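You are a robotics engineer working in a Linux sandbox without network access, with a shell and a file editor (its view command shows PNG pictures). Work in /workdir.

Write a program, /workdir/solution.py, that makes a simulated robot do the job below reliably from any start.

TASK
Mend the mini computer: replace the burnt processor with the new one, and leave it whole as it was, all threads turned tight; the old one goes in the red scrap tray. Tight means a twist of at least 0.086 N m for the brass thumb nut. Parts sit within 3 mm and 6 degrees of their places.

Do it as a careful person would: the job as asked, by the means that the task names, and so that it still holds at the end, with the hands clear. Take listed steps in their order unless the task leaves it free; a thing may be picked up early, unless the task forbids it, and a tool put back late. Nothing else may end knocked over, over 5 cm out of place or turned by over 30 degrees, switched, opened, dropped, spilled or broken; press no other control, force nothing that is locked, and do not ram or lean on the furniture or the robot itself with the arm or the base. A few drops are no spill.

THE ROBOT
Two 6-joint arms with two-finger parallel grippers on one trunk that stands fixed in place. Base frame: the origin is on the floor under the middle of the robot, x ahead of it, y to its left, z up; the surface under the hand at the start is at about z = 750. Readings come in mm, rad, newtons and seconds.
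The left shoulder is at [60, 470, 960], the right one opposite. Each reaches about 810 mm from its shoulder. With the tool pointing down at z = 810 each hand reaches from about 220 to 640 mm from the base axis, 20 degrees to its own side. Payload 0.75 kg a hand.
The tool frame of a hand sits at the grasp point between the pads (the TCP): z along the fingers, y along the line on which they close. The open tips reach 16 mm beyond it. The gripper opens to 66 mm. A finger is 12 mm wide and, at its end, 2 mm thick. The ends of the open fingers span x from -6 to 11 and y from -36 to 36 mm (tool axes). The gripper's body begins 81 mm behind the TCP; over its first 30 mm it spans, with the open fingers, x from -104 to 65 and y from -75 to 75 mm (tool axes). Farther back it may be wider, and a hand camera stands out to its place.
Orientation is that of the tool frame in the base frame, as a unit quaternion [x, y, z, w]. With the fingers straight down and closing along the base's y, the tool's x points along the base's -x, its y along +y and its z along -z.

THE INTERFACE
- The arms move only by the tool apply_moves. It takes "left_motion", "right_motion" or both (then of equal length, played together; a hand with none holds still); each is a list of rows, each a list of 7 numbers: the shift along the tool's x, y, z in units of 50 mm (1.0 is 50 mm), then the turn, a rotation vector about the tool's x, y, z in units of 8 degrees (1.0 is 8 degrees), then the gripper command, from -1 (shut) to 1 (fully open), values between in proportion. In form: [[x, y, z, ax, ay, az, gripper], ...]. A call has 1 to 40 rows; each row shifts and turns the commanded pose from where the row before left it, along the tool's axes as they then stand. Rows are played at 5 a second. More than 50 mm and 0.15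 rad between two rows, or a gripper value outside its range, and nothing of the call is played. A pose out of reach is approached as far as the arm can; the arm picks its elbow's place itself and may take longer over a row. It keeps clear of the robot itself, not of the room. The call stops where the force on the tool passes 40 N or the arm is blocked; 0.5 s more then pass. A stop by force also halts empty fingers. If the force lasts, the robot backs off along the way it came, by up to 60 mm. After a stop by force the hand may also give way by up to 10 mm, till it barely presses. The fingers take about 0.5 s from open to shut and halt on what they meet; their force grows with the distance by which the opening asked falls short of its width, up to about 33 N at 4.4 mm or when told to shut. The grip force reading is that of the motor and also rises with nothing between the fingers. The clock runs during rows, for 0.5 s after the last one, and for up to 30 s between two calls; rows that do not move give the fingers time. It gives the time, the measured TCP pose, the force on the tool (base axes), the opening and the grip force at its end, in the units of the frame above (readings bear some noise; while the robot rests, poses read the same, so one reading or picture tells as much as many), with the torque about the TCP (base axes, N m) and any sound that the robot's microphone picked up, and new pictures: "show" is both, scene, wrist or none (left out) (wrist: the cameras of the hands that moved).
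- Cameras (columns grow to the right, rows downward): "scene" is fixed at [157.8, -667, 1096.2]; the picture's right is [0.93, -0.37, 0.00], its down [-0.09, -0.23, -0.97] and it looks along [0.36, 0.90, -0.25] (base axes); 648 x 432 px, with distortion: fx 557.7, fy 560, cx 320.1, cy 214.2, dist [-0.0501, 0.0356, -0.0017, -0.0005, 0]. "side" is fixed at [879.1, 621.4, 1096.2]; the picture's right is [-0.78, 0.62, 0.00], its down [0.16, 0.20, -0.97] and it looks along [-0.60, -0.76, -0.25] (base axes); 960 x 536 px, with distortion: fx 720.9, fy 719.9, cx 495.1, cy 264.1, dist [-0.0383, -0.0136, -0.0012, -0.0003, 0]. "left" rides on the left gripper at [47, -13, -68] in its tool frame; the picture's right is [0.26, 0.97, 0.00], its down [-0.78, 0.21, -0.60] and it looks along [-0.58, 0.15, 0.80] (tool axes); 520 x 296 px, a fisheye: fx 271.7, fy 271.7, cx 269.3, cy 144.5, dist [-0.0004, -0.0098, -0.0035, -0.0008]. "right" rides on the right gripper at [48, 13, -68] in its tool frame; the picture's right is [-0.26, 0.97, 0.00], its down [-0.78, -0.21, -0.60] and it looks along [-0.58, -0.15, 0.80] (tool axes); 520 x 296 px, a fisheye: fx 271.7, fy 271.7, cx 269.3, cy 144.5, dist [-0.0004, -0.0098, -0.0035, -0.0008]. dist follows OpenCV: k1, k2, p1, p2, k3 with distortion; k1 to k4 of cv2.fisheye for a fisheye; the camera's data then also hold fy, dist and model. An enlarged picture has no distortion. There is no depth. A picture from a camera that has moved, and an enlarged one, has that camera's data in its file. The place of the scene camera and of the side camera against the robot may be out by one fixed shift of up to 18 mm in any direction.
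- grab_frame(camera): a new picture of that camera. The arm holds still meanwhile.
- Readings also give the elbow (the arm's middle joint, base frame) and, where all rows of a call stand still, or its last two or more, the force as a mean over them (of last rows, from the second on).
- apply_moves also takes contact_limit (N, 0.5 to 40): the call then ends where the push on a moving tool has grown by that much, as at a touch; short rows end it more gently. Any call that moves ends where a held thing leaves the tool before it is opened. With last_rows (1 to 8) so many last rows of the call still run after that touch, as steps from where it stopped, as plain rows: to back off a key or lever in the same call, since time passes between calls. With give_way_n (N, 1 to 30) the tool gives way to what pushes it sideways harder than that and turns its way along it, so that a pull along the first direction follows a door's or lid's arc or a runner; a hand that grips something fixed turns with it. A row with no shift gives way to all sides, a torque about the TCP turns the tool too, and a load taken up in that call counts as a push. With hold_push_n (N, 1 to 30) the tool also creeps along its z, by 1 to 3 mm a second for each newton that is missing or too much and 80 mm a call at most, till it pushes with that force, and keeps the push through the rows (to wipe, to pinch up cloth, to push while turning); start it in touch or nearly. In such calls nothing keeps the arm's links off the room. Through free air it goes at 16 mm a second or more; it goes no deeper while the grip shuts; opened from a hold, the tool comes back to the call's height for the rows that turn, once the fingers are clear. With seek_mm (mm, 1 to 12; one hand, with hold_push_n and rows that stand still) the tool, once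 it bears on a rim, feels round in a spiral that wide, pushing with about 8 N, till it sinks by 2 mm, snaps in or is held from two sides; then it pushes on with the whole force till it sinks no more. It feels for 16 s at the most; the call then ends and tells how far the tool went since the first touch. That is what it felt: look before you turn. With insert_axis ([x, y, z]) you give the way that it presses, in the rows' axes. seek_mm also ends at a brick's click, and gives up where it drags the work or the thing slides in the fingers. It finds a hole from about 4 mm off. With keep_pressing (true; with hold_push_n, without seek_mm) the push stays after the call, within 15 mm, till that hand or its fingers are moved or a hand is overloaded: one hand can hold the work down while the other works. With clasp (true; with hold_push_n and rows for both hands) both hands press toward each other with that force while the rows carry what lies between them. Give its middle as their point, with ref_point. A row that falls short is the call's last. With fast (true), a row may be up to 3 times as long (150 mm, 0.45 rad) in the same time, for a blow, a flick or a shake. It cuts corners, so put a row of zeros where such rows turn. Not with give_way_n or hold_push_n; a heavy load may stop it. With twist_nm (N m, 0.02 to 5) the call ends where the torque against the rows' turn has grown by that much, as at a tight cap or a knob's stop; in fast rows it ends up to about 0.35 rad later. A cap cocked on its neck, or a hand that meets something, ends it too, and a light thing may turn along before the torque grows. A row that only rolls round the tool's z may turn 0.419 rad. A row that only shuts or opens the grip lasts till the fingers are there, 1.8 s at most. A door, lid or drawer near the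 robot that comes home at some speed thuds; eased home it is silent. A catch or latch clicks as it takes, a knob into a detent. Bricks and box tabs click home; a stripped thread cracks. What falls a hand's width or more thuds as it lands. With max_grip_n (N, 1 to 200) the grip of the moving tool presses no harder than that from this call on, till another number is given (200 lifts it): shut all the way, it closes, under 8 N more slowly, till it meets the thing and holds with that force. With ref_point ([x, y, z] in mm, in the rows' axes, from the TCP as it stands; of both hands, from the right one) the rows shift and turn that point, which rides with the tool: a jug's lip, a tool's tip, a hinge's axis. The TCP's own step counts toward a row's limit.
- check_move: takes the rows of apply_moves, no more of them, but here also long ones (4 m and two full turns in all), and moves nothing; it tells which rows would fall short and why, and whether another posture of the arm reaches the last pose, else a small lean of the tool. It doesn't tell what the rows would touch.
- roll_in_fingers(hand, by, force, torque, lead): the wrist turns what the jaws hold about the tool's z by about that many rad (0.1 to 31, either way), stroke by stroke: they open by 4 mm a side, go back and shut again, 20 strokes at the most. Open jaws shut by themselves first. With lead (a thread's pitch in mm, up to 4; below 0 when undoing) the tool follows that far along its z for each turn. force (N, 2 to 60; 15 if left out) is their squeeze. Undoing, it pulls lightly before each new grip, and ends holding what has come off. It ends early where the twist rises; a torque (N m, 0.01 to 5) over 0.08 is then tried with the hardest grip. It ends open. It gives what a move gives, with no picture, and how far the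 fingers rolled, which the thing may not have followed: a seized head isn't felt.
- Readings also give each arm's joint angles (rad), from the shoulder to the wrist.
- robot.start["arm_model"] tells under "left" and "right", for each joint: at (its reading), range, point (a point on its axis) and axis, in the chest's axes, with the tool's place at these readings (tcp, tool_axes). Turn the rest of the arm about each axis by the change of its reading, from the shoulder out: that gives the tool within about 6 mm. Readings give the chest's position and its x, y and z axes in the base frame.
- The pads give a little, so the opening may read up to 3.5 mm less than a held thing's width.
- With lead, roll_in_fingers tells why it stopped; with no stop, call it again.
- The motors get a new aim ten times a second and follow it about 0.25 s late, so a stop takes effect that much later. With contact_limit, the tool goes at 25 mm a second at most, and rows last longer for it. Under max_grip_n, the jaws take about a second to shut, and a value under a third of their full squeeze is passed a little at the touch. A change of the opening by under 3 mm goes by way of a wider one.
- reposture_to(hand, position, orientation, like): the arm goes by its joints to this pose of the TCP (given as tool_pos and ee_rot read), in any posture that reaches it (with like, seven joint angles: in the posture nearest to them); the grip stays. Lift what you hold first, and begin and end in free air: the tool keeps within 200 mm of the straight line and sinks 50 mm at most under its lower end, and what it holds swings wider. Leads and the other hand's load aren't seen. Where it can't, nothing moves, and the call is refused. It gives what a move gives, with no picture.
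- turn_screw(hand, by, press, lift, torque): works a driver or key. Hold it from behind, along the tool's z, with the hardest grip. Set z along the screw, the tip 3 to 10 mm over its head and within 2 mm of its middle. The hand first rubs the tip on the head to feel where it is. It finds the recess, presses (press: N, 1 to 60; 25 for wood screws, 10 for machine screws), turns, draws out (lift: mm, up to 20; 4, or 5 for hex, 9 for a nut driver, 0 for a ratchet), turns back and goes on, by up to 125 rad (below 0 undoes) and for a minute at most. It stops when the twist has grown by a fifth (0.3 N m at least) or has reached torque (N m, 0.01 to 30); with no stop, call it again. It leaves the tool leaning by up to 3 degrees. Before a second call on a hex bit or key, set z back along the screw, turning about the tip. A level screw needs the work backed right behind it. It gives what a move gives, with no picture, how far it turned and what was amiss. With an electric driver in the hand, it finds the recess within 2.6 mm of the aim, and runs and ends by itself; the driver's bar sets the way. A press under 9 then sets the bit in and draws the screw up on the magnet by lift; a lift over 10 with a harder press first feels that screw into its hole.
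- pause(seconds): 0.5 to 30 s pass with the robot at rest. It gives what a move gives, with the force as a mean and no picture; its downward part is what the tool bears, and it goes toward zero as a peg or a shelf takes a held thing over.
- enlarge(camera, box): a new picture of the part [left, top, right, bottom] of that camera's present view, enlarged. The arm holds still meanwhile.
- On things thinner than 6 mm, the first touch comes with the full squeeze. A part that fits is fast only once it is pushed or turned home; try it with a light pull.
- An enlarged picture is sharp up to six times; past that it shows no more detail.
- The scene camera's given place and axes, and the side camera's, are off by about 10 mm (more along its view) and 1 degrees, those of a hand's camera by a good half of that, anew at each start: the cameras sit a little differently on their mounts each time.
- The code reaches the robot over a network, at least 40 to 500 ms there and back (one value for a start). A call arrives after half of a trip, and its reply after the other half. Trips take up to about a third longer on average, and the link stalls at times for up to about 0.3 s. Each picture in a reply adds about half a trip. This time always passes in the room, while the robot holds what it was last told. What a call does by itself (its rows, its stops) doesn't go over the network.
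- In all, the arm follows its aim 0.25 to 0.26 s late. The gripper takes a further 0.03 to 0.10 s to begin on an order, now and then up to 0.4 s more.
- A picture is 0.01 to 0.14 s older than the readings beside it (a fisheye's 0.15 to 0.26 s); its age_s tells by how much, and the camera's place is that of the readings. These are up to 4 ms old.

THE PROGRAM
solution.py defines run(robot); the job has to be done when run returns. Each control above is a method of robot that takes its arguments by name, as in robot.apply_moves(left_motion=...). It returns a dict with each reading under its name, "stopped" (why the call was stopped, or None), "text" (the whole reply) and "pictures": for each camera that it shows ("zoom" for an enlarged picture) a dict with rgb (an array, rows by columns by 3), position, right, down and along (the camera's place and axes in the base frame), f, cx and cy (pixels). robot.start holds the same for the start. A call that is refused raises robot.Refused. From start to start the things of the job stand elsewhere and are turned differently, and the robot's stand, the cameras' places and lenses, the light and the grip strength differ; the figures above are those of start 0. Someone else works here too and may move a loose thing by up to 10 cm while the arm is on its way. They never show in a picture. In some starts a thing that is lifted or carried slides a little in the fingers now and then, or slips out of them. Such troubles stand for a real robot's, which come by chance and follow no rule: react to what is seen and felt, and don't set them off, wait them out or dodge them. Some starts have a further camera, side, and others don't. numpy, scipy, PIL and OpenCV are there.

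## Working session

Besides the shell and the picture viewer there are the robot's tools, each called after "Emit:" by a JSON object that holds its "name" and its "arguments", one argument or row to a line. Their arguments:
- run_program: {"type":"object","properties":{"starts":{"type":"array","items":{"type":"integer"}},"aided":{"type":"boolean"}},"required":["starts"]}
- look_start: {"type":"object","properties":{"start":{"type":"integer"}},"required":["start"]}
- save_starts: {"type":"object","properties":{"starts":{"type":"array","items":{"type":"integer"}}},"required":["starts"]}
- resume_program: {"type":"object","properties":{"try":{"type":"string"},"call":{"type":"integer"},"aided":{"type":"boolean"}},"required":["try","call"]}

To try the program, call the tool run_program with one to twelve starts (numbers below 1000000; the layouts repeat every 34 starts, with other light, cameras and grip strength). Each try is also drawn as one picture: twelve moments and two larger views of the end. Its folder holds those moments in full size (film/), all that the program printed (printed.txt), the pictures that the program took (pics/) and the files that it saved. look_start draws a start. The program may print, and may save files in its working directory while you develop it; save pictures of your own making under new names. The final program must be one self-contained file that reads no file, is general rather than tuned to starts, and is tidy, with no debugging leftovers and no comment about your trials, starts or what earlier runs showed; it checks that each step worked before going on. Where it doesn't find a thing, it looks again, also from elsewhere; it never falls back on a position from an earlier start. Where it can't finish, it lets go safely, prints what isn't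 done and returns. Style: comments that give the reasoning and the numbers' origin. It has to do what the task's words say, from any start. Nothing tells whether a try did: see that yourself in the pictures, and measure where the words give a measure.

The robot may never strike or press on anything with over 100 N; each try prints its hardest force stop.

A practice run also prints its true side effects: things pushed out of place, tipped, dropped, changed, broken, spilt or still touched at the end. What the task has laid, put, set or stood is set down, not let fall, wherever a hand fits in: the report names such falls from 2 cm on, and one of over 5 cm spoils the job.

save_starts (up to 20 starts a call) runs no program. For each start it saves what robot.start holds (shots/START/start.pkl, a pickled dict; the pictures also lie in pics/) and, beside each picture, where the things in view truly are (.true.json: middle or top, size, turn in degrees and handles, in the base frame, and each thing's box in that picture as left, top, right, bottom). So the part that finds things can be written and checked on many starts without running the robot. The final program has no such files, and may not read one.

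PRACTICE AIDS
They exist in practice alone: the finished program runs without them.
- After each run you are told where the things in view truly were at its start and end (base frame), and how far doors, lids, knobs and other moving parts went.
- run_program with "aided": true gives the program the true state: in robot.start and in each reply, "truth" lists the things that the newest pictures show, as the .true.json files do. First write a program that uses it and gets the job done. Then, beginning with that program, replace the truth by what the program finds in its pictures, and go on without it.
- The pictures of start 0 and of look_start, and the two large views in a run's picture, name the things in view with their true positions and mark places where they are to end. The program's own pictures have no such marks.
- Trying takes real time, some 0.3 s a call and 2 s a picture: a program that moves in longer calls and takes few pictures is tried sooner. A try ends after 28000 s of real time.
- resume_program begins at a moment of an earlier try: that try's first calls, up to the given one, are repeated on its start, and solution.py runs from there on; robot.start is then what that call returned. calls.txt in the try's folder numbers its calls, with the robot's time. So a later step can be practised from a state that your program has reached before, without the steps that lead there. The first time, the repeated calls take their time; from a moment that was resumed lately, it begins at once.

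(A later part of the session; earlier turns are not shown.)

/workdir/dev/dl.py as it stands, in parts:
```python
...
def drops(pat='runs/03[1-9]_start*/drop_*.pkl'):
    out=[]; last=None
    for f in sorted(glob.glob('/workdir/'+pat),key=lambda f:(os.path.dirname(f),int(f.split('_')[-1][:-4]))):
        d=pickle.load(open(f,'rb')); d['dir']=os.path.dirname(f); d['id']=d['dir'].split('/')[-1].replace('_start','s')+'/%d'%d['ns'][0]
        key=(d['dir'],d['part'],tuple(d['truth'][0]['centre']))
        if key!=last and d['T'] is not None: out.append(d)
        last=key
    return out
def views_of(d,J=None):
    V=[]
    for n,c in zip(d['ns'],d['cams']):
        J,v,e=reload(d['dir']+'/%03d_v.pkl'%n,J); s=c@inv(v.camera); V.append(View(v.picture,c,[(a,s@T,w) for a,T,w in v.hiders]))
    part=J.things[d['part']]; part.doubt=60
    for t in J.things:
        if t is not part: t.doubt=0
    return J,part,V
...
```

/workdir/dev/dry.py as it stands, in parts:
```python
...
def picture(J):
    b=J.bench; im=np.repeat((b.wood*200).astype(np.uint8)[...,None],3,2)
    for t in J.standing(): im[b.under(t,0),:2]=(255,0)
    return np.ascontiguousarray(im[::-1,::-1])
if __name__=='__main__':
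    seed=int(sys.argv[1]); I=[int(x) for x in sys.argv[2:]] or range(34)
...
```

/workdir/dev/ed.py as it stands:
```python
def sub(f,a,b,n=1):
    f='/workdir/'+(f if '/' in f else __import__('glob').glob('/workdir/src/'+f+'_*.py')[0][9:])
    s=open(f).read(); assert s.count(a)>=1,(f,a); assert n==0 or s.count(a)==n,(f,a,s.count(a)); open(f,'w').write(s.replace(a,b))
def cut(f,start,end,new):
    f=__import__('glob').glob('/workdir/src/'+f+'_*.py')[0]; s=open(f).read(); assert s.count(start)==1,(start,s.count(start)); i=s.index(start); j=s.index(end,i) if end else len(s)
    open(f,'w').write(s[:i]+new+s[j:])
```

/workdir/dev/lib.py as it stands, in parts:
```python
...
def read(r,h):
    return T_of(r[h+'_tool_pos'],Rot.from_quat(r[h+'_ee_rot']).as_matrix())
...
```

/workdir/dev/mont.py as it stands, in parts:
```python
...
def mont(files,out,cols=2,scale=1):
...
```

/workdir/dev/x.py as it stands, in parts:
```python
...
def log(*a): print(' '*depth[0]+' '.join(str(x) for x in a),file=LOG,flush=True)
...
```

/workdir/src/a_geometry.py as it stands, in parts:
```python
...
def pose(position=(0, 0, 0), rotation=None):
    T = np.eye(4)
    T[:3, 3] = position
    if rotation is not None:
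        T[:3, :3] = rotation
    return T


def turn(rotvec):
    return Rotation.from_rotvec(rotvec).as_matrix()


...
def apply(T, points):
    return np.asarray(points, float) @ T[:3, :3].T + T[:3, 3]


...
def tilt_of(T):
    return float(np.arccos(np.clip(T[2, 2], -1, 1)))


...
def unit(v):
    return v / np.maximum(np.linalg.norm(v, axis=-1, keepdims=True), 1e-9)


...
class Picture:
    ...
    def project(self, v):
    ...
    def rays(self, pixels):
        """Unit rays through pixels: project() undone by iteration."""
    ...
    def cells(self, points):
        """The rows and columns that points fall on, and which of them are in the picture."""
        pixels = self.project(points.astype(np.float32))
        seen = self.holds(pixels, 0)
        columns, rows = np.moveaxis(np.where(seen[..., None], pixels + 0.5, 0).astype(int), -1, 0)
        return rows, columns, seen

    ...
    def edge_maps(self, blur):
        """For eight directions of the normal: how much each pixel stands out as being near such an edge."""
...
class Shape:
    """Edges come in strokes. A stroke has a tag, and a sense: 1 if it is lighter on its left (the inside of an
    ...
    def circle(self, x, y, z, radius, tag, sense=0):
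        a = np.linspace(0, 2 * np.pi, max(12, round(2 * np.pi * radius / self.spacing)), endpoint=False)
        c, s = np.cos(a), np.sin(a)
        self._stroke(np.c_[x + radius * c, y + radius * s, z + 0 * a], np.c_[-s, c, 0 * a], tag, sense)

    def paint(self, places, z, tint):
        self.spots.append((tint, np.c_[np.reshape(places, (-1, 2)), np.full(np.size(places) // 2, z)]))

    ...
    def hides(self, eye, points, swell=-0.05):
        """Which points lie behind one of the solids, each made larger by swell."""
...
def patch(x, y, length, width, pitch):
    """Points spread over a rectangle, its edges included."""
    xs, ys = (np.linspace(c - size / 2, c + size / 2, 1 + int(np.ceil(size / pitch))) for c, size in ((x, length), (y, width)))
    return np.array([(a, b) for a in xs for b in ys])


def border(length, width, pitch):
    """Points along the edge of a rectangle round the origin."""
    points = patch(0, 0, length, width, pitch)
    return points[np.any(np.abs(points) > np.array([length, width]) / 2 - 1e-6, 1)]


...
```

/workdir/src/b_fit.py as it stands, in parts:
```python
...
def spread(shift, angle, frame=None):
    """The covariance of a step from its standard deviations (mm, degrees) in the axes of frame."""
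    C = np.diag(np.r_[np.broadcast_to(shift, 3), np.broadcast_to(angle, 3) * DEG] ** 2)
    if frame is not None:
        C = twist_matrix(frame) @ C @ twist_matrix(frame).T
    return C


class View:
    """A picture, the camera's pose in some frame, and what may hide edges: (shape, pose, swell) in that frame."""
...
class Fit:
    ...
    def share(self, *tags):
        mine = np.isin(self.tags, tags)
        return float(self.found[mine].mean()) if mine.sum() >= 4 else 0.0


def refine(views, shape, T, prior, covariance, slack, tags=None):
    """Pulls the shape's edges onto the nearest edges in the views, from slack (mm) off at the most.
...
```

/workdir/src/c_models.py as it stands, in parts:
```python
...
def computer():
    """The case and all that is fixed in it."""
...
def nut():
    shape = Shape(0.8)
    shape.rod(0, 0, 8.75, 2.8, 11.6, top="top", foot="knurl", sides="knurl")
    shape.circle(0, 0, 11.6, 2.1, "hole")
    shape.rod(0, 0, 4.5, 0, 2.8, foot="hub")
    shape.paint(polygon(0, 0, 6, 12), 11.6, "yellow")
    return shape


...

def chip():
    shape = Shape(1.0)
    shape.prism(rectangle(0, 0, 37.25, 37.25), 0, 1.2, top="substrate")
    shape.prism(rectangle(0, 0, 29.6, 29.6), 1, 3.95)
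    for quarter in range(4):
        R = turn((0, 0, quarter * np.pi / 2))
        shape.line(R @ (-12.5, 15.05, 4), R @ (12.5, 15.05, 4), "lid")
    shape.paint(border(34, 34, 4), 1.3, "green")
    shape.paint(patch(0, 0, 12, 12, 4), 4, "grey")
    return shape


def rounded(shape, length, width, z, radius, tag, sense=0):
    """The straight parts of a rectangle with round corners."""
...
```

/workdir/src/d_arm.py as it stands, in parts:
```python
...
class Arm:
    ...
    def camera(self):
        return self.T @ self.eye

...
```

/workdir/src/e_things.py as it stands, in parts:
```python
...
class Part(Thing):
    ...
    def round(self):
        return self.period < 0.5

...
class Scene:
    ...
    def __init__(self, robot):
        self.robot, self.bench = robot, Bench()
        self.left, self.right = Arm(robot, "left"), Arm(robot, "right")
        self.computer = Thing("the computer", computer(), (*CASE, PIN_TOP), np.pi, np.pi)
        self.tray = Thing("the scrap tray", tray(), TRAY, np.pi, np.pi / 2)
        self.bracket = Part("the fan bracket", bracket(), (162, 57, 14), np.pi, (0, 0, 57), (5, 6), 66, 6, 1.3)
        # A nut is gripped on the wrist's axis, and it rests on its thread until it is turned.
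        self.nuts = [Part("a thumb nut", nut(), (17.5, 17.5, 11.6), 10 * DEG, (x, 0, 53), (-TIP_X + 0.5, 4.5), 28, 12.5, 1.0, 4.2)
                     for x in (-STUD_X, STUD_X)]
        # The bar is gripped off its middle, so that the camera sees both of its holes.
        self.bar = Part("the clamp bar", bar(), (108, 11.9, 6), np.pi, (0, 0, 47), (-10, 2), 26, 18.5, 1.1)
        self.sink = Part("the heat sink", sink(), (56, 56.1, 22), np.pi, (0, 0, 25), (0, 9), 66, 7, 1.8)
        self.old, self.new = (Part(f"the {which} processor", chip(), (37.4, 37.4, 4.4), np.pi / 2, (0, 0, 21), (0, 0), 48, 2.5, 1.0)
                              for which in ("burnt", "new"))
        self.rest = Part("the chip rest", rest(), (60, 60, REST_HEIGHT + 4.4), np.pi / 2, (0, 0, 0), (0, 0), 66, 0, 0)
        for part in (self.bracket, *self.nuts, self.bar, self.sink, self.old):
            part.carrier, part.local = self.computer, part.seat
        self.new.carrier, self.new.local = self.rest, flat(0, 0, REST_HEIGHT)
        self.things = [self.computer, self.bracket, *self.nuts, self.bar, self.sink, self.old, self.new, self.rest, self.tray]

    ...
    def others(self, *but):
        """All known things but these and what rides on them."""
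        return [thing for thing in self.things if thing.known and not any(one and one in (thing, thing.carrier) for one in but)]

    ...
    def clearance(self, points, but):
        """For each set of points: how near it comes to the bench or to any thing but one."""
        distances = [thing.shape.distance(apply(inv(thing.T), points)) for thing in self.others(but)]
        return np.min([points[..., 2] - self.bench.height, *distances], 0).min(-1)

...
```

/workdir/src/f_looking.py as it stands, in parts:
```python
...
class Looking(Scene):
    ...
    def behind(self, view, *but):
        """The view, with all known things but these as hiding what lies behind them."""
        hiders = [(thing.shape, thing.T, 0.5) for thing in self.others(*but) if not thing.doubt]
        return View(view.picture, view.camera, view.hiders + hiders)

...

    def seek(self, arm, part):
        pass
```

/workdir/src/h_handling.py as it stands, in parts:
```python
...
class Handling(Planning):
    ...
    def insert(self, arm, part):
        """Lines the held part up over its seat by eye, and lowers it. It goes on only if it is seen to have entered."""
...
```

View /tmp/m.png

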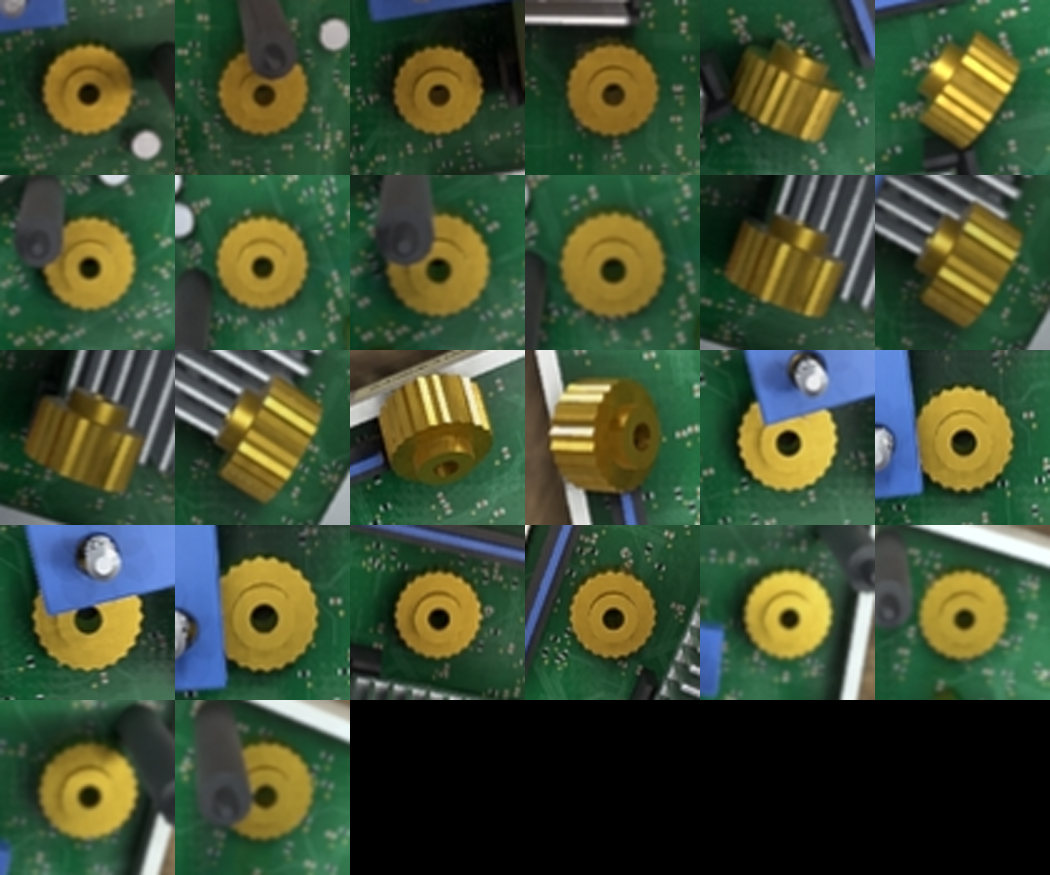

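```bash
cd /workdir; cat > /tmp/a.py <<'E'
import sys; sys.path.insert(0,'/workdir/dev')
from dl import *
D=[d for d in drops() if d['part'] in(2,3) and d['truth'][0]['tilt']>60]; ims=[]
def mk(rh=4.5,z0=2.8,zb=0,hole=2.1):
    s=Shape(0.8)
    s.rod(0,0,8.75,z0,11.6,top='top',foot='knurl',sides='knurl'); s.circle(0,0,11.6,2.1,'hole')
    s.rod(0,0,rh,zb,z0,foot='hub',sides='hub'); s.circle(0,0,zb,hole,'hole2'); return s
S=[(d,)+views_of(d) for d in D]
def ev(tag,**k):
    sh=mk(**k); o=[]
    for d,J,part,V in S:
        f=refine([J.behind(v,part) for v in V[-2:]],sh,d['T'],d['T'],spread(1.5,4),1.0); o.append((f.score,f.share(tag)))
    return np.mean(o,0).round(3)
for rh in(4,4.25,4.5,4.75,5,5.25): print('rh',rh,ev('hub',rh=rh))
for zb in(-1,-.5,0,.5): print('zb',zb,ev('hub',zb=zb,rh=4.6))
for z0 in(2.4,2.8,3.2,3.6): print('z0',z0,ev('knurl',z0=z0,rh=4.6))
for h in(1.8,2,2.2): print('hole',h,ev('hole2',hole=h,rh=4.6))
E
python /tmp/a.py; grep -o '"name": "brass thumb nut"[^}]*' shots/0/pics/*.true.json | head -2
```

```text
rh 4 [0.74 0.34]
rh 4.25 [0.77 0.48]
rh 4.5 [0.81 0.59]
rh 4.75 [0.81 0.62]
rh 5 [0.78 0.53]
rh 5.25 [0.76 0.49]
zb -1 [0.81 0.62]
zb -0.5 [0.83 0.65]
zb 0 [0.81 0.62]
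zb 0.5 [0.77 0.57]
z0 2.4 [0.81 0.88]
z0 2.8 [0.81 0.89]
z0 3.2 [0.8  0.88]
z0 3.6 [0.78 0.84]
hole 1.8 [0.81 0.89]
hole 2 [0.82 0.91]
hole 2.2 [0.8  0.78]
shots/0/pics/000_left.true.json:"name": "brass thumb nut", "centre": [461.0, 96.0, 809.0], "size": [18.0, 17.0, 12.0], "yaw": -78.0, "tilt": 0, "foot_top_z": [803.0, 815.0]
shots/0/pics/000_right.true.json:"name": "brass thumb nut", "centre": [461.0, 96.0, 809.0], "size": [18.0, 17.0, 12.0], "yaw": -78.0, "tilt": 0, "foot_top_z": [803.0, 815.0]
```

```bash
cd /workdir; python - <<'E'
import sys; sys.path.insert(0,'dev')
from ed import *
sub('c','''    shape.circle(0, 0, 11.6, 2.1, "hole")
    shape.rod(0, 0, 4.5, 0, 2.8, foot="hub")
''','''    shape.rod(0, 0, 4.6, -0.3, 2.8, foot="hub", sides="hub")
    for z in (-0.3, 11.6):
        shape.circle(0, 0, z, 2.05, "hole")
''')
sub('c','''def chip():
    shape = Shape(1.0)''','''def chip(burnt):
    shape = Shape(1.0)''')
sub('c','''    shape.paint(patch(0, 0, 12, 12, 4), 4, "grey")
    return shape


def rounded''','''    if burnt:       # its lid has turned the colour of wood, round a black blotch
        shape.paint(border(26, 26, 6), 4, "wood")
        shape.paint(patch(0, 0, 6, 6, 3), 4, "dark")
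    else:
        shape.paint(patch(0, 0, 24, 24, 8), 4, "grey")
    return shape


def rounded''')
sub('e','''chip(), (37.4''','''chip(which == "burnt"), (37.4''')
E
cat > /tmp/seek1.py <<'E'
import sys; sys.path.insert(0,'/workdir/dev')
from dl import *
def thinned(a,n): return a[::1+(len(a)-1)//n]
def open_pixels(view):
    pic=view.picture
    px=np.stack(np.meshgrid(np.arange(2,pic.width,5.),np.arange(2,pic.height,5.)),-1)
    shape,T,_=view.hiders[0]; C=inv(T)@view.camera
    h=shape.hides(C[:3,3],apply(C,200*pic.rays(px.reshape(-1,2))),1.0).reshape(px.shape[:2])
    return cv2.resize((~h).astype(np.float32),(pic.width,pic.height))
def likeness(views,shape,R,p,blur,W=0.5):
    points,tangents=thinned(shape.points,70),thinned(shape.tangents,70)
    sums=np.zeros((1+len(shape.spots),2,len(p)))
    for view in views:
        pic=view.picture; M=inv(view.camera); Rc=(M[:3,:3]@R).transpose(0,2,1).astype(np.float32); pc=apply(M,p)[:,None].astype(np.float32)
        px=blur*pic.f[0]/np.median(pc[...,2])
        if not hasattr(view,'free'): view.free=open_pixels(view); view.t={t:pic.tint(t) for t,_ in shape.spots}
        X=points.astype(np.float32)@Rc+pc; t=tangents.astype(np.float32)@Rc
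        d=t[...,:2]*X[...,2:]-X[...,:2]*t[...,2:]
        sec=np.round(np.arctan2(d[...,0],-d[...,1])/(np.pi/8)).astype(int)%8
        v,u,seen=pic.cells(X); w=seen*view.free[v,u]
        sums[0]+=(pic.edge_maps(max(1,px))[sec,v,u]*w).mean(1),w.mean(1)
        for k,(tint,spots) in enumerate(shape.spots):
            v,u,seen=pic.cells(thinned(spots,20).astype(np.float32)@Rc+pc); w=seen*view.free[v,u]
            sums[1+k]+=(cv2.GaussianBlur(view.t[tint],(0,0),px)[v,u]*w).mean(1),w.mean(1)
    m=sums[:,0]/(sums[:,1]+0.5)
    return m
if __name__=='__main__':
  for d in drops()[::3]:
    J,part,V=views_of(d); T=d['T']
    print(d['id'],part.name[4:14],*[likeness(V[:3],part.shape,T[None,:3,:3],T[None,:3,3],b)[:,0] for b in(3,1.5,.7)])
E
python /tmp/seek1.py
```

```text
031s13/57 fan bracke [0.12 0.82 0.72 0.79] [0.19 0.82 0.74 0.85] [0.2  0.82 0.76 0.86]
031s19/99 fan bracke [0.15 0.84 0.67 0.8 ] [0.21 0.85 0.67 0.86] [0.21 0.85 0.67 0.86]
031s19/332 umb nut [0.16 0.61] [0.26 0.72] [0.28 0.77]
031s21/57 fan bracke [0.15 0.84 0.7  0.81] [0.26 0.85 0.71 0.86] [0.29 0.85 0.73 0.86]
031s26/98 fan bracke [-0.02  0.4   0.22  0.03] [-0.03  0.39  0.22  0.03] [-0.03  0.38  0.23  0.01]
031s27/235 umb nut [0.17 0.68] [0.3  0.83] [0.31 0.86]
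031s27/453 umb nut [0.2  0.69] [0.35 0.84] [0.34 0.86]
031s27/578 heat sink [0.23 0.84] [0.18 0.86] [0.11 0.86]
031s27/674 burnt proc [0.25 0.49 0.56 0.74] [0.26 0.57 0.72 0.82] [0.21 0.64 0.82 0.85]
031s3/97 fan bracke [0.2  0.71 0.51 0.62] [0.28 0.71 0.53 0.67] [0.28 0.71 0.52 0.67]
031s3/319 umb nut [0.05 0.73] [0.09 0.83] [0.1  0.86]
031s3/529 clamp bar [0.03 0.15] [0.02 0.14] [0.01 0.12]
031s31/226 umb nut [0.07 0.73] [0.12 0.84] [0.16 0.86]
031s31/389 umb nut [-0.01  0.49] [0.03 0.62] [0.03 0.76]
031s31/511 heat sink [0.2  0.84] [0.15 0.85] [0.09 0.85]
031s31/629 new proces [0.26 0.24 0.72] [0.28 0.37 0.8 ] [0.21 0.48 0.82]
031s31/850 umb nut [0.17 0.69] [0.33 0.84] [0.36 0.86]
031s4/237 umb nut [0.17 0.67] [0.32 0.83] [0.36 0.86]
031s4/386 umb nut [0.13 0.47] [0.22 0.55] [0.23 0.57]
031s5/242 umb nut [0.03 0.67] [0.09 0.8 ] [0.12 0.85]
031s5/422 umb nut [0.11 0.72] [0.18 0.84] [0.2  0.86]
031s5/588 clamp bar [0.17 0.6 ] [0.29 0.68] [0.29 0.71]
031s6/231 umb nut [0.15 0.69] [0.24 0.84] [0.23 0.86]
031s6/418 umb nut [0.18 0.69] [0.31 0.82] [0.35 0.85]
031s6/570 heat sink [0.23 0.84] [0.19 0.86] [0.12 0.86]
031s6/667 burnt proc [0.24 0.48 0.6  0.73] [0.25 0.56 0.75 0.81] [0.19 0.63 0.83 0.84]
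031s6/847 umb nut [0.21 0.76] [0.31 0.85] [0.28 0.86]
031s8/94 fan bracke [0.11 0.79 0.79 0.64] [0.13 0.82 0.83 0.78] [0.1  0.82 0.84 0.84]
031s9/94 fan bracke [0.19 0.82 0.61 0.75] [0.28 0.82 0.62 0.8 ] [0.27 0.82 0.63 0.8 ]
031s9/281 umb nut [0.13 0.55] [0.19 0.62] [0.18 0.66]
031s9/502 clamp bar [0.13 0.72] [0.21 0.78] [0.24 0.78]
031s9/640 burnt proc [0.24 0.35 0.6  0.68] [0.23 0.48 0.77 0.77] [0.18 0.61 0.85 0.79]
031s9/830 clamp bar [0.18 0.75] [0.24 0.82] [0.23 0.83]
```

```bash
cd /workdir; cat > /tmp/seek2.py <<'E'
import sys; sys.path.insert(0,'/tmp')
from seek1 import *
def strewn(J,part,place,reach,n,rng):
    xy=place[:2]+rng.uniform(-reach,reach,(n,2))
    most=np.array([np.pi,np.arcsin(min(1,65/part.size[0])),np.pi/2 if part.size[0]>50 else np.pi])
    ang=rng.uniform(-1,1,(n,3))*most; ang[:,1:]*=rng.choice([0,.5,1],(n,1))
    R=Rotation.from_euler('ZYX',ang).as_matrix()
    over=np.all(np.abs(apply(inv(J.computer.T),np.c_[xy,np.zeros(n)])[:,:2])<CASE/2+10,1)
    low=J.bench.height+np.where(over,rng.uniform(14,65,n),0)+np.abs(R[:,2])@part.size/2*rng.uniform(.7,1,n)
    return R,np.c_[xy,low]
def breed(J,views,part,R,m,rng):
    shape=part.shape; c=np.array([0,0,part.size[2]/2]); pts=shape.points-c
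    lever=np.sqrt((pts**2).sum(1).mean()-(pts**2).mean(0))
    for blur in BL:
        p=m-R@c
        L=np.concatenate([likeness(views,shape,R[s],p[s],blur) for s in np.array_split(np.arange(len(p)),1+len(p)//5000)],1)
        score=np.exp(np.log(L[1:]+.03).mean(0))*(np.maximum(L[0],-.05)+E0)
        order=np.argsort(-score)[:3000]
        ok=J.clearance(m[order,None],part)>-1; order=order[ok]
        key=np.c_[np.round(m[order]/(2*blur)),np.round(R[order,:,2]*2)]
        order=order[np.sort(np.unique(key,axis=0,return_index=True)[1])][:K]
        R,m,score=R[order],m[order],score[order]
        if blur==BL[-1]: break
        pick=(len(m)*rng.random(N)**2).astype(int); step=rng.normal(size=(N,6))*blur*rng.choice([.4,1,2],(N,1))
        R,m=np.concatenate([R,R[pick]@turn(step[:,3:]/lever)]),np.r_[m,m[pick]+step[:,:3]]
    return [pose(a-b@c,b) for a,b in zip(m,R)],score
BL=(6,5,4,3,2.5,2,1.5,1); K=250; N=5000; E0=.15
def one(d,seed=0,use=(0,1,2)):
    J,part,V=views_of(d); rng=np.random.default_rng(seed); t=time.process_time(); W=[V[i] for i in use]
    Ts,sc=breed(J,W,part,*strewn(J,part,apply(d['last'],(0,0,0)),130,30000,rng),rng); t=time.process_time()-t
    hv=[J.behind(v,part) for v in W]
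    fits=[refine(hv,part.shape,T,T,spread(3,8),2) for T in Ts[:6]]
    f=max(fits,key=lambda f:f.score)
    tt,M=d['truth']; e=apply(f.T,(0,0,part.size[2]/2))-apply(M,tt['centre'])
    g=refine([J.behind(v,part) for v in V[-2:]],part.shape,f.T,f.T,spread(3,8),2)
    good=np.linalg.norm(e)<5 and abs(tilt_of(g.T)/DEG-tt['tilt'])<12
    return good,'%s %s err %s tilt %.0f/%d sc %.3f k%d fit %.2f close %.2f/%d %.1fs'%(d['id'],part.name[4:14],e.round(),tilt_of(g.T)/DEG,tt['tilt'],sc[0],fits.index(f),f.score,g.score,g.count,t)
if __name__=='__main__':
    from multiprocessing import Pool
    cv2.setNumThreads(1)
    with Pool(2) as P: r=P.map(one,drops(),1)
    print(sum(g for g,_ in r),len(r))
    for g,s in r:
        if not g: print(s)
E
export OMP_NUM_THREADS=1 OPENBLAS_NUM_THREADS=1; time python /tmp/seek2.py
```

```text
57 98
031s19/465 umb nut err [-0.  0.  2.] tilt 173/0 sc 0.372 k3 fit 0.59 close 0.54/372 5.3s
031s26/98 fan bracke err [ 33. -19. -32.] tilt 108/70 sc 0.133 k5 fit 0.58 close 0.60/225 5.7s
031s27/289 umb nut err [-2.  1.  2.] tilt 140/38 sc 0.305 k5 fit 0.66 close 0.62/375 4.7s
031s27/453 umb nut err [ 1. -1.  2.] tilt 170/0 sc 0.497 k2 fit 0.56 close 0.65/305 4.6s
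031s27/498 clamp bar err [ 95.  44. -48.] tilt 66/0 sc 0.322 k2 fit 0.60 close 0.52/476 4.4s
031s27/524 clamp bar err [ 94.  36. -46.] tilt 63/0 sc 0.325 k5 fit 0.60 close 0.59/487 4.2s
031s27/725 new proces err [ 55. -29. -26.] tilt 67/119 sc 0.336 k4 fit 0.69 close 0.63/118 4.9s
031s3/254 umb nut err [-36. -95.  37.] tilt 179/53 sc 0.399 k4 fit 0.62 close 0.61/203 4.6s
031s3/281 umb nut err [-37. -81.  37.] tilt 171/88 sc 0.341 k1 fit 0.60 close 0.25/67 4.5s
031s3/319 umb nut err [ 1. -1. -0.] tilt 24/38 sc 0.277 k1 fit 0.67 close 0.47/259 4.6s
031s3/454 umb nut err [-0.  0. -1.] tilt 9/180 sc 0.431 k5 fit 0.82 close 0.78/223 4.9s
031s3/529 clamp bar err [130.  43. -47.] tilt 56/90 sc 0.322 k4 fit 0.55 close 0.61/524 4.2s
031s31/226 umb nut err [  15. -100.   35.] tilt 132/42 sc 0.337 k2 fit 0.56 close 0.38/252 4.3s
031s31/254 umb nut err [-0. -1.  4.] tilt 173/8 sc 0.427 k1 fit 0.70 close 0.68/300 4.6s
031s31/363 umb nut err [ 15.  -2. -22.] tilt 64/90 sc 0.244 k0 fit 0.43 close 0.40/262 4.7s
031s31/389 umb nut err [  4.  -5. -17.] tilt 68/90 sc 0.179 k3 fit 0.50 close 0.49/209 4.7s
031s31/556 burnt proc err [ 43. -83. -24.] tilt 85/0 sc 0.147 k3 fit 0.80 close 0.00/0 5.3s
031s31/582 burnt proc err [ 32. -85.  -2.] tilt 92/0 sc 0.149 k0 fit 0.66 close 0.33/63 5.5s
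031s31/629 new proces err [-68.  32.  14.] tilt 72/7 sc 0.315 k1 fit 0.64 close 0.30/20 4.6s
031s31/708 heat sink err [  -9. -130.   21.] tilt 74/14 sc 0.340 k4 fit 0.54 close 0.30/564 4.3s
031s31/772 clamp bar err [ 1. -0.  0.] tilt 174/0 sc 0.404 k5 fit 0.86 close 0.87/388 4.4s
031s31/947 umb nut err [ 2. -1.  5.] tilt 175/0 sc 0.488 k3 fit 0.66 close 0.43/302 4.1s
031s4/270 umb nut err [105. -39.  31.] tilt 36/131 sc 0.349 k0 fit 0.96 close 0.87/18 4.0s
031s5/242 umb nut err [  11. -114.   32.] tilt 40/48 sc 0.283 k1 fit 0.92 close 0.78/36 4.1s
031s5/280 umb nut err [  10. -112.   32.] tilt 23/38 sc 0.321 k5 fit 0.89 close 0.59/14 4.1s
031s5/394 umb nut err [-1.  0.  1.] tilt 135/44 sc 0.425 k3 fit 0.64 close 0.72/373 4.2s
031s5/422 umb nut err [-2. -0.  2.] tilt 135/43 sc 0.396 k5 fit 0.71 close 0.65/374 4.5s
031s5/466 clamp bar err [129.  20. -45.] tilt 51/0 sc 0.332 k3 fit 0.64 close 0.63/467 3.9s
031s5/498 clamp bar err [145.  26. -43.] tilt 52/180 sc 0.330 k2 fit 0.70 close 0.59/434 3.8s
031s5/588 clamp bar err [199. -37.  35.] tilt 48/180 sc 0.327 k3 fit 0.66 close 0.17/230 3.9s
031s6/265 umb nut err [ 1. -1.  1.] tilt 12/0 sc 0.436 k3 fit 0.77 close 0.89/236 4.8s
031s6/387 umb nut err [ 0. -1.  1.] tilt 173/0 sc 0.409 k3 fit 0.58 close 0.57/371 4.9s
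031s6/480 clamp bar err [127.  99. -31.] tilt 50/0 sc 0.314 k4 fit 0.85 close 0.86/68 4.4s
031s6/524 clamp bar err [141. 113. -48.] tilt 50/0 sc 0.308 k5 fit 0.87 close 0.85/63 4.4s
031s6/966 umb nut err [ 98. -78.  58.] tilt 143/0 sc 0.401 k5 fit 0.46 close 0.43/269 4.5s
031s6/991 umb nut err [0. 0. 2.] tilt 13/0 sc 0.484 k5 fit 0.80 close 0.71/251 4.4s
031s8/146 fan bracke err [-136.  -65.  -40.] tilt 13/60 sc 0.128 k3 fit 0.23 close 0.26/210 5.2s
031s9/456 umb nut err [-1.  0. -1.] tilt 9/48 sc 0.256 k1 fit 0.56 close 0.46/268 4.3s
031s9/502 clamp bar err [181.  32. -35.] tilt 39/0 sc 0.323 k1 fit 0.63 close 0.56/284 4.2s
031s9/686 new proces err [-53. -42.  -1.] tilt 72/8 sc 0.353 k2 fit 0.71 close 0.45/26 4.5s
031s9/987 umb nut err [ 1. -1.  1.] tilt 167/0 sc 0.364 k5 fit 0.59 close 0.44/340 4.0s
real	4m6.111s
user	8m3.717s
sys	0m2.380s
```

```bash
cd /workdir; cat > /tmp/a.py <<'E'
import sys; sys.path.insert(0,'/workdir/dev')
from dl import *
D=drops(); ims=[]
for id in ['s26/98','s8/146','s3/529']:
    d=[x for x in D if x['id'][3:]==id][0]
    J,part,V=views_of(d)
    ims+=[v.picture.rgb for v in V[:4]]
mont(ims,'/tmp/m.png',4,.55)
E
python /tmp/a.py
```

```text
(no output)
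```

View /tmp/m.png

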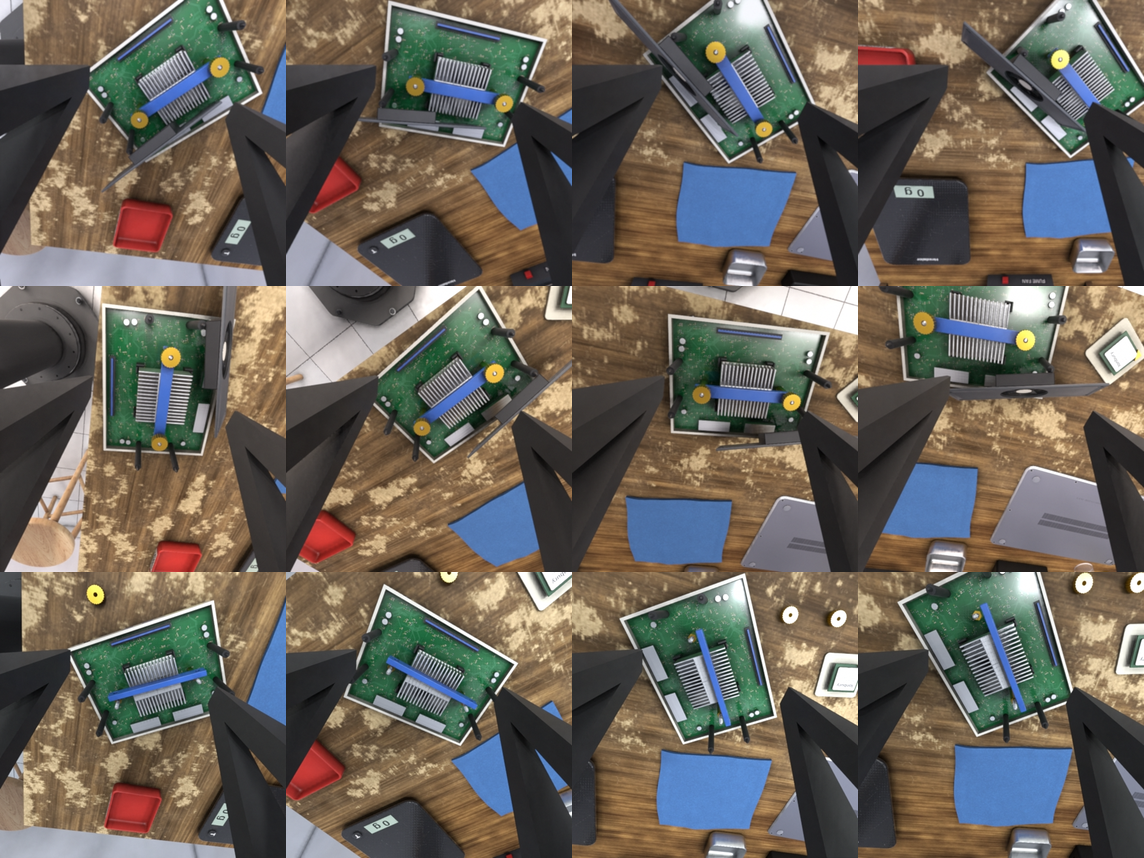

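```bash
cd /workdir; python - <<'E'
import sys; sys.path.insert(0,'dev')
from ed import *
s=open('/workdir/src/b_fit.py').read()
s+='''

class Clues:
    """What one view tells for or against each of very many poses of a shape of that size: its edges and its colours."""

    def __init__(self, view, shape, size):
        picture = view.picture
        self.picture, self.to_camera, self.shape = picture, inv(view.camera), shape
        self.faces = np.prod(size) / size * size.min() / np.prod(size)      # the areas of its box's sides, the largest being 1
        pixels = np.stack(np.meshgrid(np.arange(2.0, picture.width, 5), np.arange(2.0, picture.height, 5)), -1)
        ends = apply(view.camera, 600 * picture.rays(pixels.reshape(-1, 2)))
        hidden = np.any([other.hides(apply(inv(T), view.camera[:3, 3]), apply(inv(T), ends), swell)
                         for other, T, swell in view.hiders], 0)
        self.free = cv2.resize(np.float32(~hidden).reshape(pixels.shape[:2]), (picture.width, picture.height))
        self.tints = [picture.tint(tint) for tint, _ in shape.spots]
        if len(self.tints) == 1:        # of one colour all over, it isn't in any patch of that colour that is much wider
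            width = int(2 * size[1] * picture.f[0] / 250)
            self.tints[0] -= np.minimum(self.tints[0], cv2.morphologyEx(
                np.maximum(self.tints[0], 1 - self.free), cv2.MORPH_OPEN, np.ones((width, width), np.uint8)))

    def weigh(self, R, p, blur):
        """For the edges and for each colour: how much of it is found, and how much is in sight. blur is in mm."""
        picture, shape = self.picture, self.shape
        R, p = np.float32(self.to_camera[:3, :3] @ R).transpose(0, 2, 1), np.float32(apply(self.to_camera, p))[:, None]
        blur *= picture.f[0] / 250
        area = np.sqrt(np.abs(R @ unit(p).transpose(0, 2, 1))[..., 0] @ self.faces)
        points, tangents = thinned(shape.points, 70) @ R + p, thinned(shape.tangents, 70) @ R
        along = tangents[..., :2] * points[..., 2:] - points[..., :2] * tangents[..., 2:]
        sectors = np.round(np.arctan2(along[..., 0], -along[..., 1]) / (np.pi / 8)).astype(int) % 8
        rows, columns, seen = picture.cells(points)
        layers = [(picture.edge_maps(max(1, blur))[sectors, rows, columns], seen * self.free[rows, columns])]
        for tint, (_, spots) in zip(self.tints, shape.spots):
            rows, columns, seen = picture.cells(thinned(spots, 20) @ R + p)
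            layers.append((cv2.GaussianBlur(tint, (0, 0), blur)[rows, columns], seen * self.free[rows, columns]))
        return np.array([((found * seen).mean(1), seen.mean(1)) for found, seen in layers]) * area


def thinned(points, most):
    return np.float32(points[::1 + (len(points) - 1) // most])


def breed(clues, R, middles, possible):
    """The likeliest poses for a thing that may lie anyhow, grown from random ones (turns R about their middles).

    Each round keeps the best, but only a few from any one spot, and tries small changes to them in sharper pictures.
    """
    shape, random = clues[0].shape, np.random.default_rng(0)
    middle = (shape.points.min(0) + shape.points.max(0)) / 2
    squares = ((shape.points - middle) ** 2).mean(0)
    levers = np.sqrt(squares.sum() - squares)
    for blur in (6, 5, 4, 3, 2.5, 2, 1.5, 1):
        sums = np.concatenate([sum(clue.weigh(R[some], middles[some] - R[some] @ middle, blur) for clue in clues)
                               for some in np.array_split(np.arange(len(R)), 1 + len(R) // 6000)], -1)
        shares = sums[:, 0] / (sums[:, 1] + 1)      # what is seen only once, or edge on, counts for less
        scores = np.exp(np.log(shares[1:] + 0.05).mean(0)) * (shares[0] + 0.15)
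        best = np.argsort(-scores)[:3000]
        best = best[possible(middles[best])]
        kinds = np.c_[np.round(middles[best] / (2 * blur)), np.round(2 * R[best, :, 2])]
        best = best[np.sort(np.unique(kinds, axis=0, return_index=True)[1])]
        spots = np.unique(np.round(middles[best, :2] / 30), axis=0, return_inverse=True)[1].ravel()
        ranks = np.tril(spots[:, None] == spots).sum(1)
        best, ranks = best[ranks <= 40][:300], ranks[ranks <= 40][:300]
        tops = [pose(middles[k] - R[k] @ middle, R[k]) for k in (*best[:4], *best[4:][ranks[4:] == 1][:6])]
        parents = best[(len(best) * random.random(5000) ** 1.5).astype(int)]
        steps = random.normal(size=(5000, 6)) * blur * random.choice([0.4, 1, 2], (5000, 1))
        R, middles = np.r_[R[best], R[parents] @ turn(steps[:, 3:] / levers)], np.r_[middles[best], middles[parents] + steps[:, :3]]
    return tops
'''
open('/workdir/src/b_fit.py','w').write(s)
cut('f','    def seek(self, arm, part):',None,'''    def strewn(self, part, place, count=30000):
        """Random turns and middles for a part that has fallen near the place, onto the bench or onto the computer."""
        random = np.random.default_rng(0)
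        middles = np.c_[place[:2] + random.uniform(-120, 120, (count, 2)), np.full(count, self.bench.height)]
        most = (np.pi, np.arcsin(min(1, 65 / part.size[0])), np.pi / 2 if part.size[0] > 50 else np.pi)
        angles = random.uniform(-1, 1, (count, 3)) * most
        angles[:, 1:] *= random.choice([0, 0.5, 1], (count, 1))
        R = Rotation.from_euler("ZYX", angles).as_matrix()
        middles[:, 2] += self.over_case(middles) * random.uniform(14, 65, count) + np.abs(R[:, 2]) @ part.size / 2
        return R, middles

    def over_case(self, points):
        return np.all(np.abs(apply(inv(self.computer.T), points)[..., :2]) < CASE / 2 + 5, -1)

    def candidates(self, views, part, place):
        """Fits of a fallen part near the place, the best first."""
        tints = {tint for tint, _ in part.shape.spots} - {"green", "wood"}
        alike = [(thing.shape, thing.T, 1.5) for thing in self.others(part, self.computer) if thing is not self.computer
                 and not thing.doubt and tints & {tint for tint, _ in thing.shape.spots}]
        clues = [Clues(View(view.picture, view.camera, view.hiders + alike), part.shape, part.size) for view in views]
        starts = breed(clues, *self.strewn(part, place), lambda middles: self.clearance(middles[:, None], part) > 0)
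        views = [self.behind(view, part) for view in views]
        return sorted((refine(views, part.shape, T, T, spread(3, 8), 2) for T in starts), key=lambda fit: -fit.score)

    def seek(self, arm, part):
        pass
''')
E
cat > /tmp/seek2.py <<'E'
import sys; sys.path.insert(0,'/workdir/dev')
from dl import *
import v as VV
def one(d,use=(0,1,2)):
    J,part,V=views_of(d); t=time.process_time(); W=[V[i] for i in use]
    tt,M=d['truth']; c=apply(M,tt['centre']); place=apply(d['last'],(0,0,0))
    if np.abs(c-place)[:2].max()>100: place=(place+c)/2
    keep=[]; b=VV.breed
    def bb(*a): r=b(*a); keep.extend(r); return r
    VV.breed=bb
    try: fits=J.candidates(W,part,place)
    finally: VV.breed=b
    t=time.process_time()-t
    err=lambda T:np.linalg.norm(apply(T,(0,0,part.size[2]/2))-c)
    e=[err(f.T) for f in fits]; k=[i for i,x in enumerate(e) if x<6]; kb=[i for i,T in enumerate(keep) if err(T)<7]
    f=fits[k[0] if k else 0]
    return bool(k) and k[0]==0 and (not kb or kb[0]==0),'%s %s rank %s breedrank %s err %.0f tilt %.0f/%d fit %.2f/%d best %.2f/%d %.1fs'%(d['id'],part.name[4:14],k[:1],kb[:1],err(f.T),tilt_of(f.T)/DEG,tt['tilt'],f.score,f.count,fits[0].score,fits[0].count,t)
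if __name__=='__main__':
    from multiprocessing import Pool
    cv2.setNumThreads(1)
    with Pool(2) as P: r=P.map(one,drops(),1)
    print(sum(g for g,_ in r),len(r))
    for g,s in r:
        if not g: print(s)
E
export OMP_NUM_THREADS=1 OPENBLAS_NUM_THREADS=1; time python /tmp/seek2.py
```

```text
67 98
031s26/98 fan bracke rank [] breedrank [] err 80 tilt 65/70 fit 0.59/272 best 0.59/272 5.0s
031s27/235 umb nut rank [1] breedrank [0] err 0 tilt 5/0 fit 0.84/404 best 0.90/45 4.5s
031s27/289 umb nut rank [] breedrank [] err 133 tilt 20/38 fit 0.77/23 best 0.77/23 4.4s
031s27/578 heat sink rank [0] breedrank [5] err 1 tilt 0/0 fit 0.98/1714 best 0.98/1714 4.4s
031s27/604 heat sink rank [0] breedrank [8] err 0 tilt 0/0 fit 0.96/1424 best 0.96/1424 4.5s
031s27/725 new proces rank [] breedrank [] err 71 tilt 41/119 fit 0.66/207 best 0.66/207 4.7s
031s3/254 umb nut rank [0] breedrank [4] err 2 tilt 68/53 fit 0.58/463 best 0.58/463 4.6s
031s3/281 umb nut rank [4] breedrank [4] err 2 tilt 26/88 fit 0.53/408 best 0.96/33 4.6s
031s31/226 umb nut rank [1] breedrank [0] err 5 tilt 17/42 fit 0.62/423 best 0.64/99 4.3s
031s31/254 umb nut rank [1] breedrank [0] err 3 tilt 174/8 fit 0.70/465 best 0.76/103 4.4s
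031s31/363 umb nut rank [2] breedrank [] err 4 tilt 112/90 fit 0.50/543 best 0.82/54 4.4s
031s31/389 umb nut rank [] breedrank [5] err 158 tilt 79/90 fit 0.52/106 best 0.52/106 4.5s
031s31/485 heat sink rank [0] breedrank [8] err 1 tilt 0/0 fit 0.79/1753 best 0.79/1753 4.5s
031s31/511 heat sink rank [] breedrank [] err 101 tilt 108/0 fit 0.51/332 best 0.51/332 4.6s
031s31/582 burnt proc rank [0] breedrank [1] err 0 tilt 4/0 fit 0.88/446 best 0.88/446 5.1s
031s31/708 heat sink rank [] breedrank [] err 193 tilt 70/14 fit 0.55/810 best 0.55/810 4.7s
031s31/772 clamp bar rank [1] breedrank [0] err 1 tilt 15/0 fit 0.78/729 best 0.83/573 4.6s
031s31/947 umb nut rank [1] breedrank [1] err 4 tilt 8/0 fit 0.87/357 best 0.98/6 4.4s
031s4/237 umb nut rank [0] breedrank [2] err 1 tilt 11/0 fit 0.86/362 best 0.86/362 4.4s
031s4/270 umb nut rank [2] breedrank [] err 2 tilt 47/131 fit 0.65/414 best 0.84/105 4.3s
031s5/280 umb nut rank [0] breedrank [5] err 2 tilt 35/38 fit 0.70/310 best 0.70/310 3.6s
031s6/265 umb nut rank [2] breedrank [0] err 2 tilt 17/0 fit 0.78/337 best 0.88/56 4.3s
031s6/570 heat sink rank [0] breedrank [4] err 1 tilt 0/0 fit 0.96/1749 best 0.96/1749 4.4s
031s6/595 heat sink rank [0] breedrank [6] err 1 tilt 6/6 fit 0.94/1687 best 0.94/1687 4.5s
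031s6/733 heat sink rank [0] breedrank [5] err 1 tilt 20/20 fit 0.95/1794 best 0.95/1794 4.5s
031s6/847 umb nut rank [0] breedrank [2] err 4 tilt 169/0 fit 0.60/498 best 0.60/498 4.5s
031s6/966 umb nut rank [] breedrank [] err 139 tilt 14/0 fit 0.78/122 best 0.78/122 4.5s
031s6/991 umb nut rank [3] breedrank [0] err 2 tilt 11/0 fit 0.79/382 best 0.85/70 4.5s
031s8/146 fan bracke rank [] breedrank [] err 191 tilt 31/60 fit 0.34/585 best 0.34/585 5.0s
031s9/571 heat sink rank [0] breedrank [8] err 0 tilt 0/0 fit 0.91/1628 best 0.91/1628 4.6s
031s9/768 heat sink rank [0] breedrank [5] err 1 tilt 6/6 fit 0.89/1764 best 0.89/1764 4.7s
real	3m51.794s
user	7m33.715s
sys	0m3.043s
```

```bash
cd /workdir; cat > /tmp/a.py <<'E'
import sys; sys.path.insert(0,'/workdir/dev')
from dl import *
D=drops(); ims=[]
for id in ['s27/289','s31/389','s6/966','s3/281']:
    d=[x for x in D if x['id'][3:]==id][0]
    J,part,V=views_of(d)
    for v in V[:3]:
        im=v.picture.rgb.copy(); t=v.picture.tint('yellow')[...,None]; im=(im*(1-t)*.8+t*np.array([255,0,255])).astype(np.uint8)
        c=v.picture.project(apply(inv(v.camera),apply(d['truth'][1],d['truth'][0]['centre']))); cv2.circle(im,(int(c[0]),int(c[1])),30,(0,255,255),1); ims.append(im)
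mont(ims,'/tmp/m.png',4,.55)
E
python /tmp/a.py
```

```text
(no output)
```

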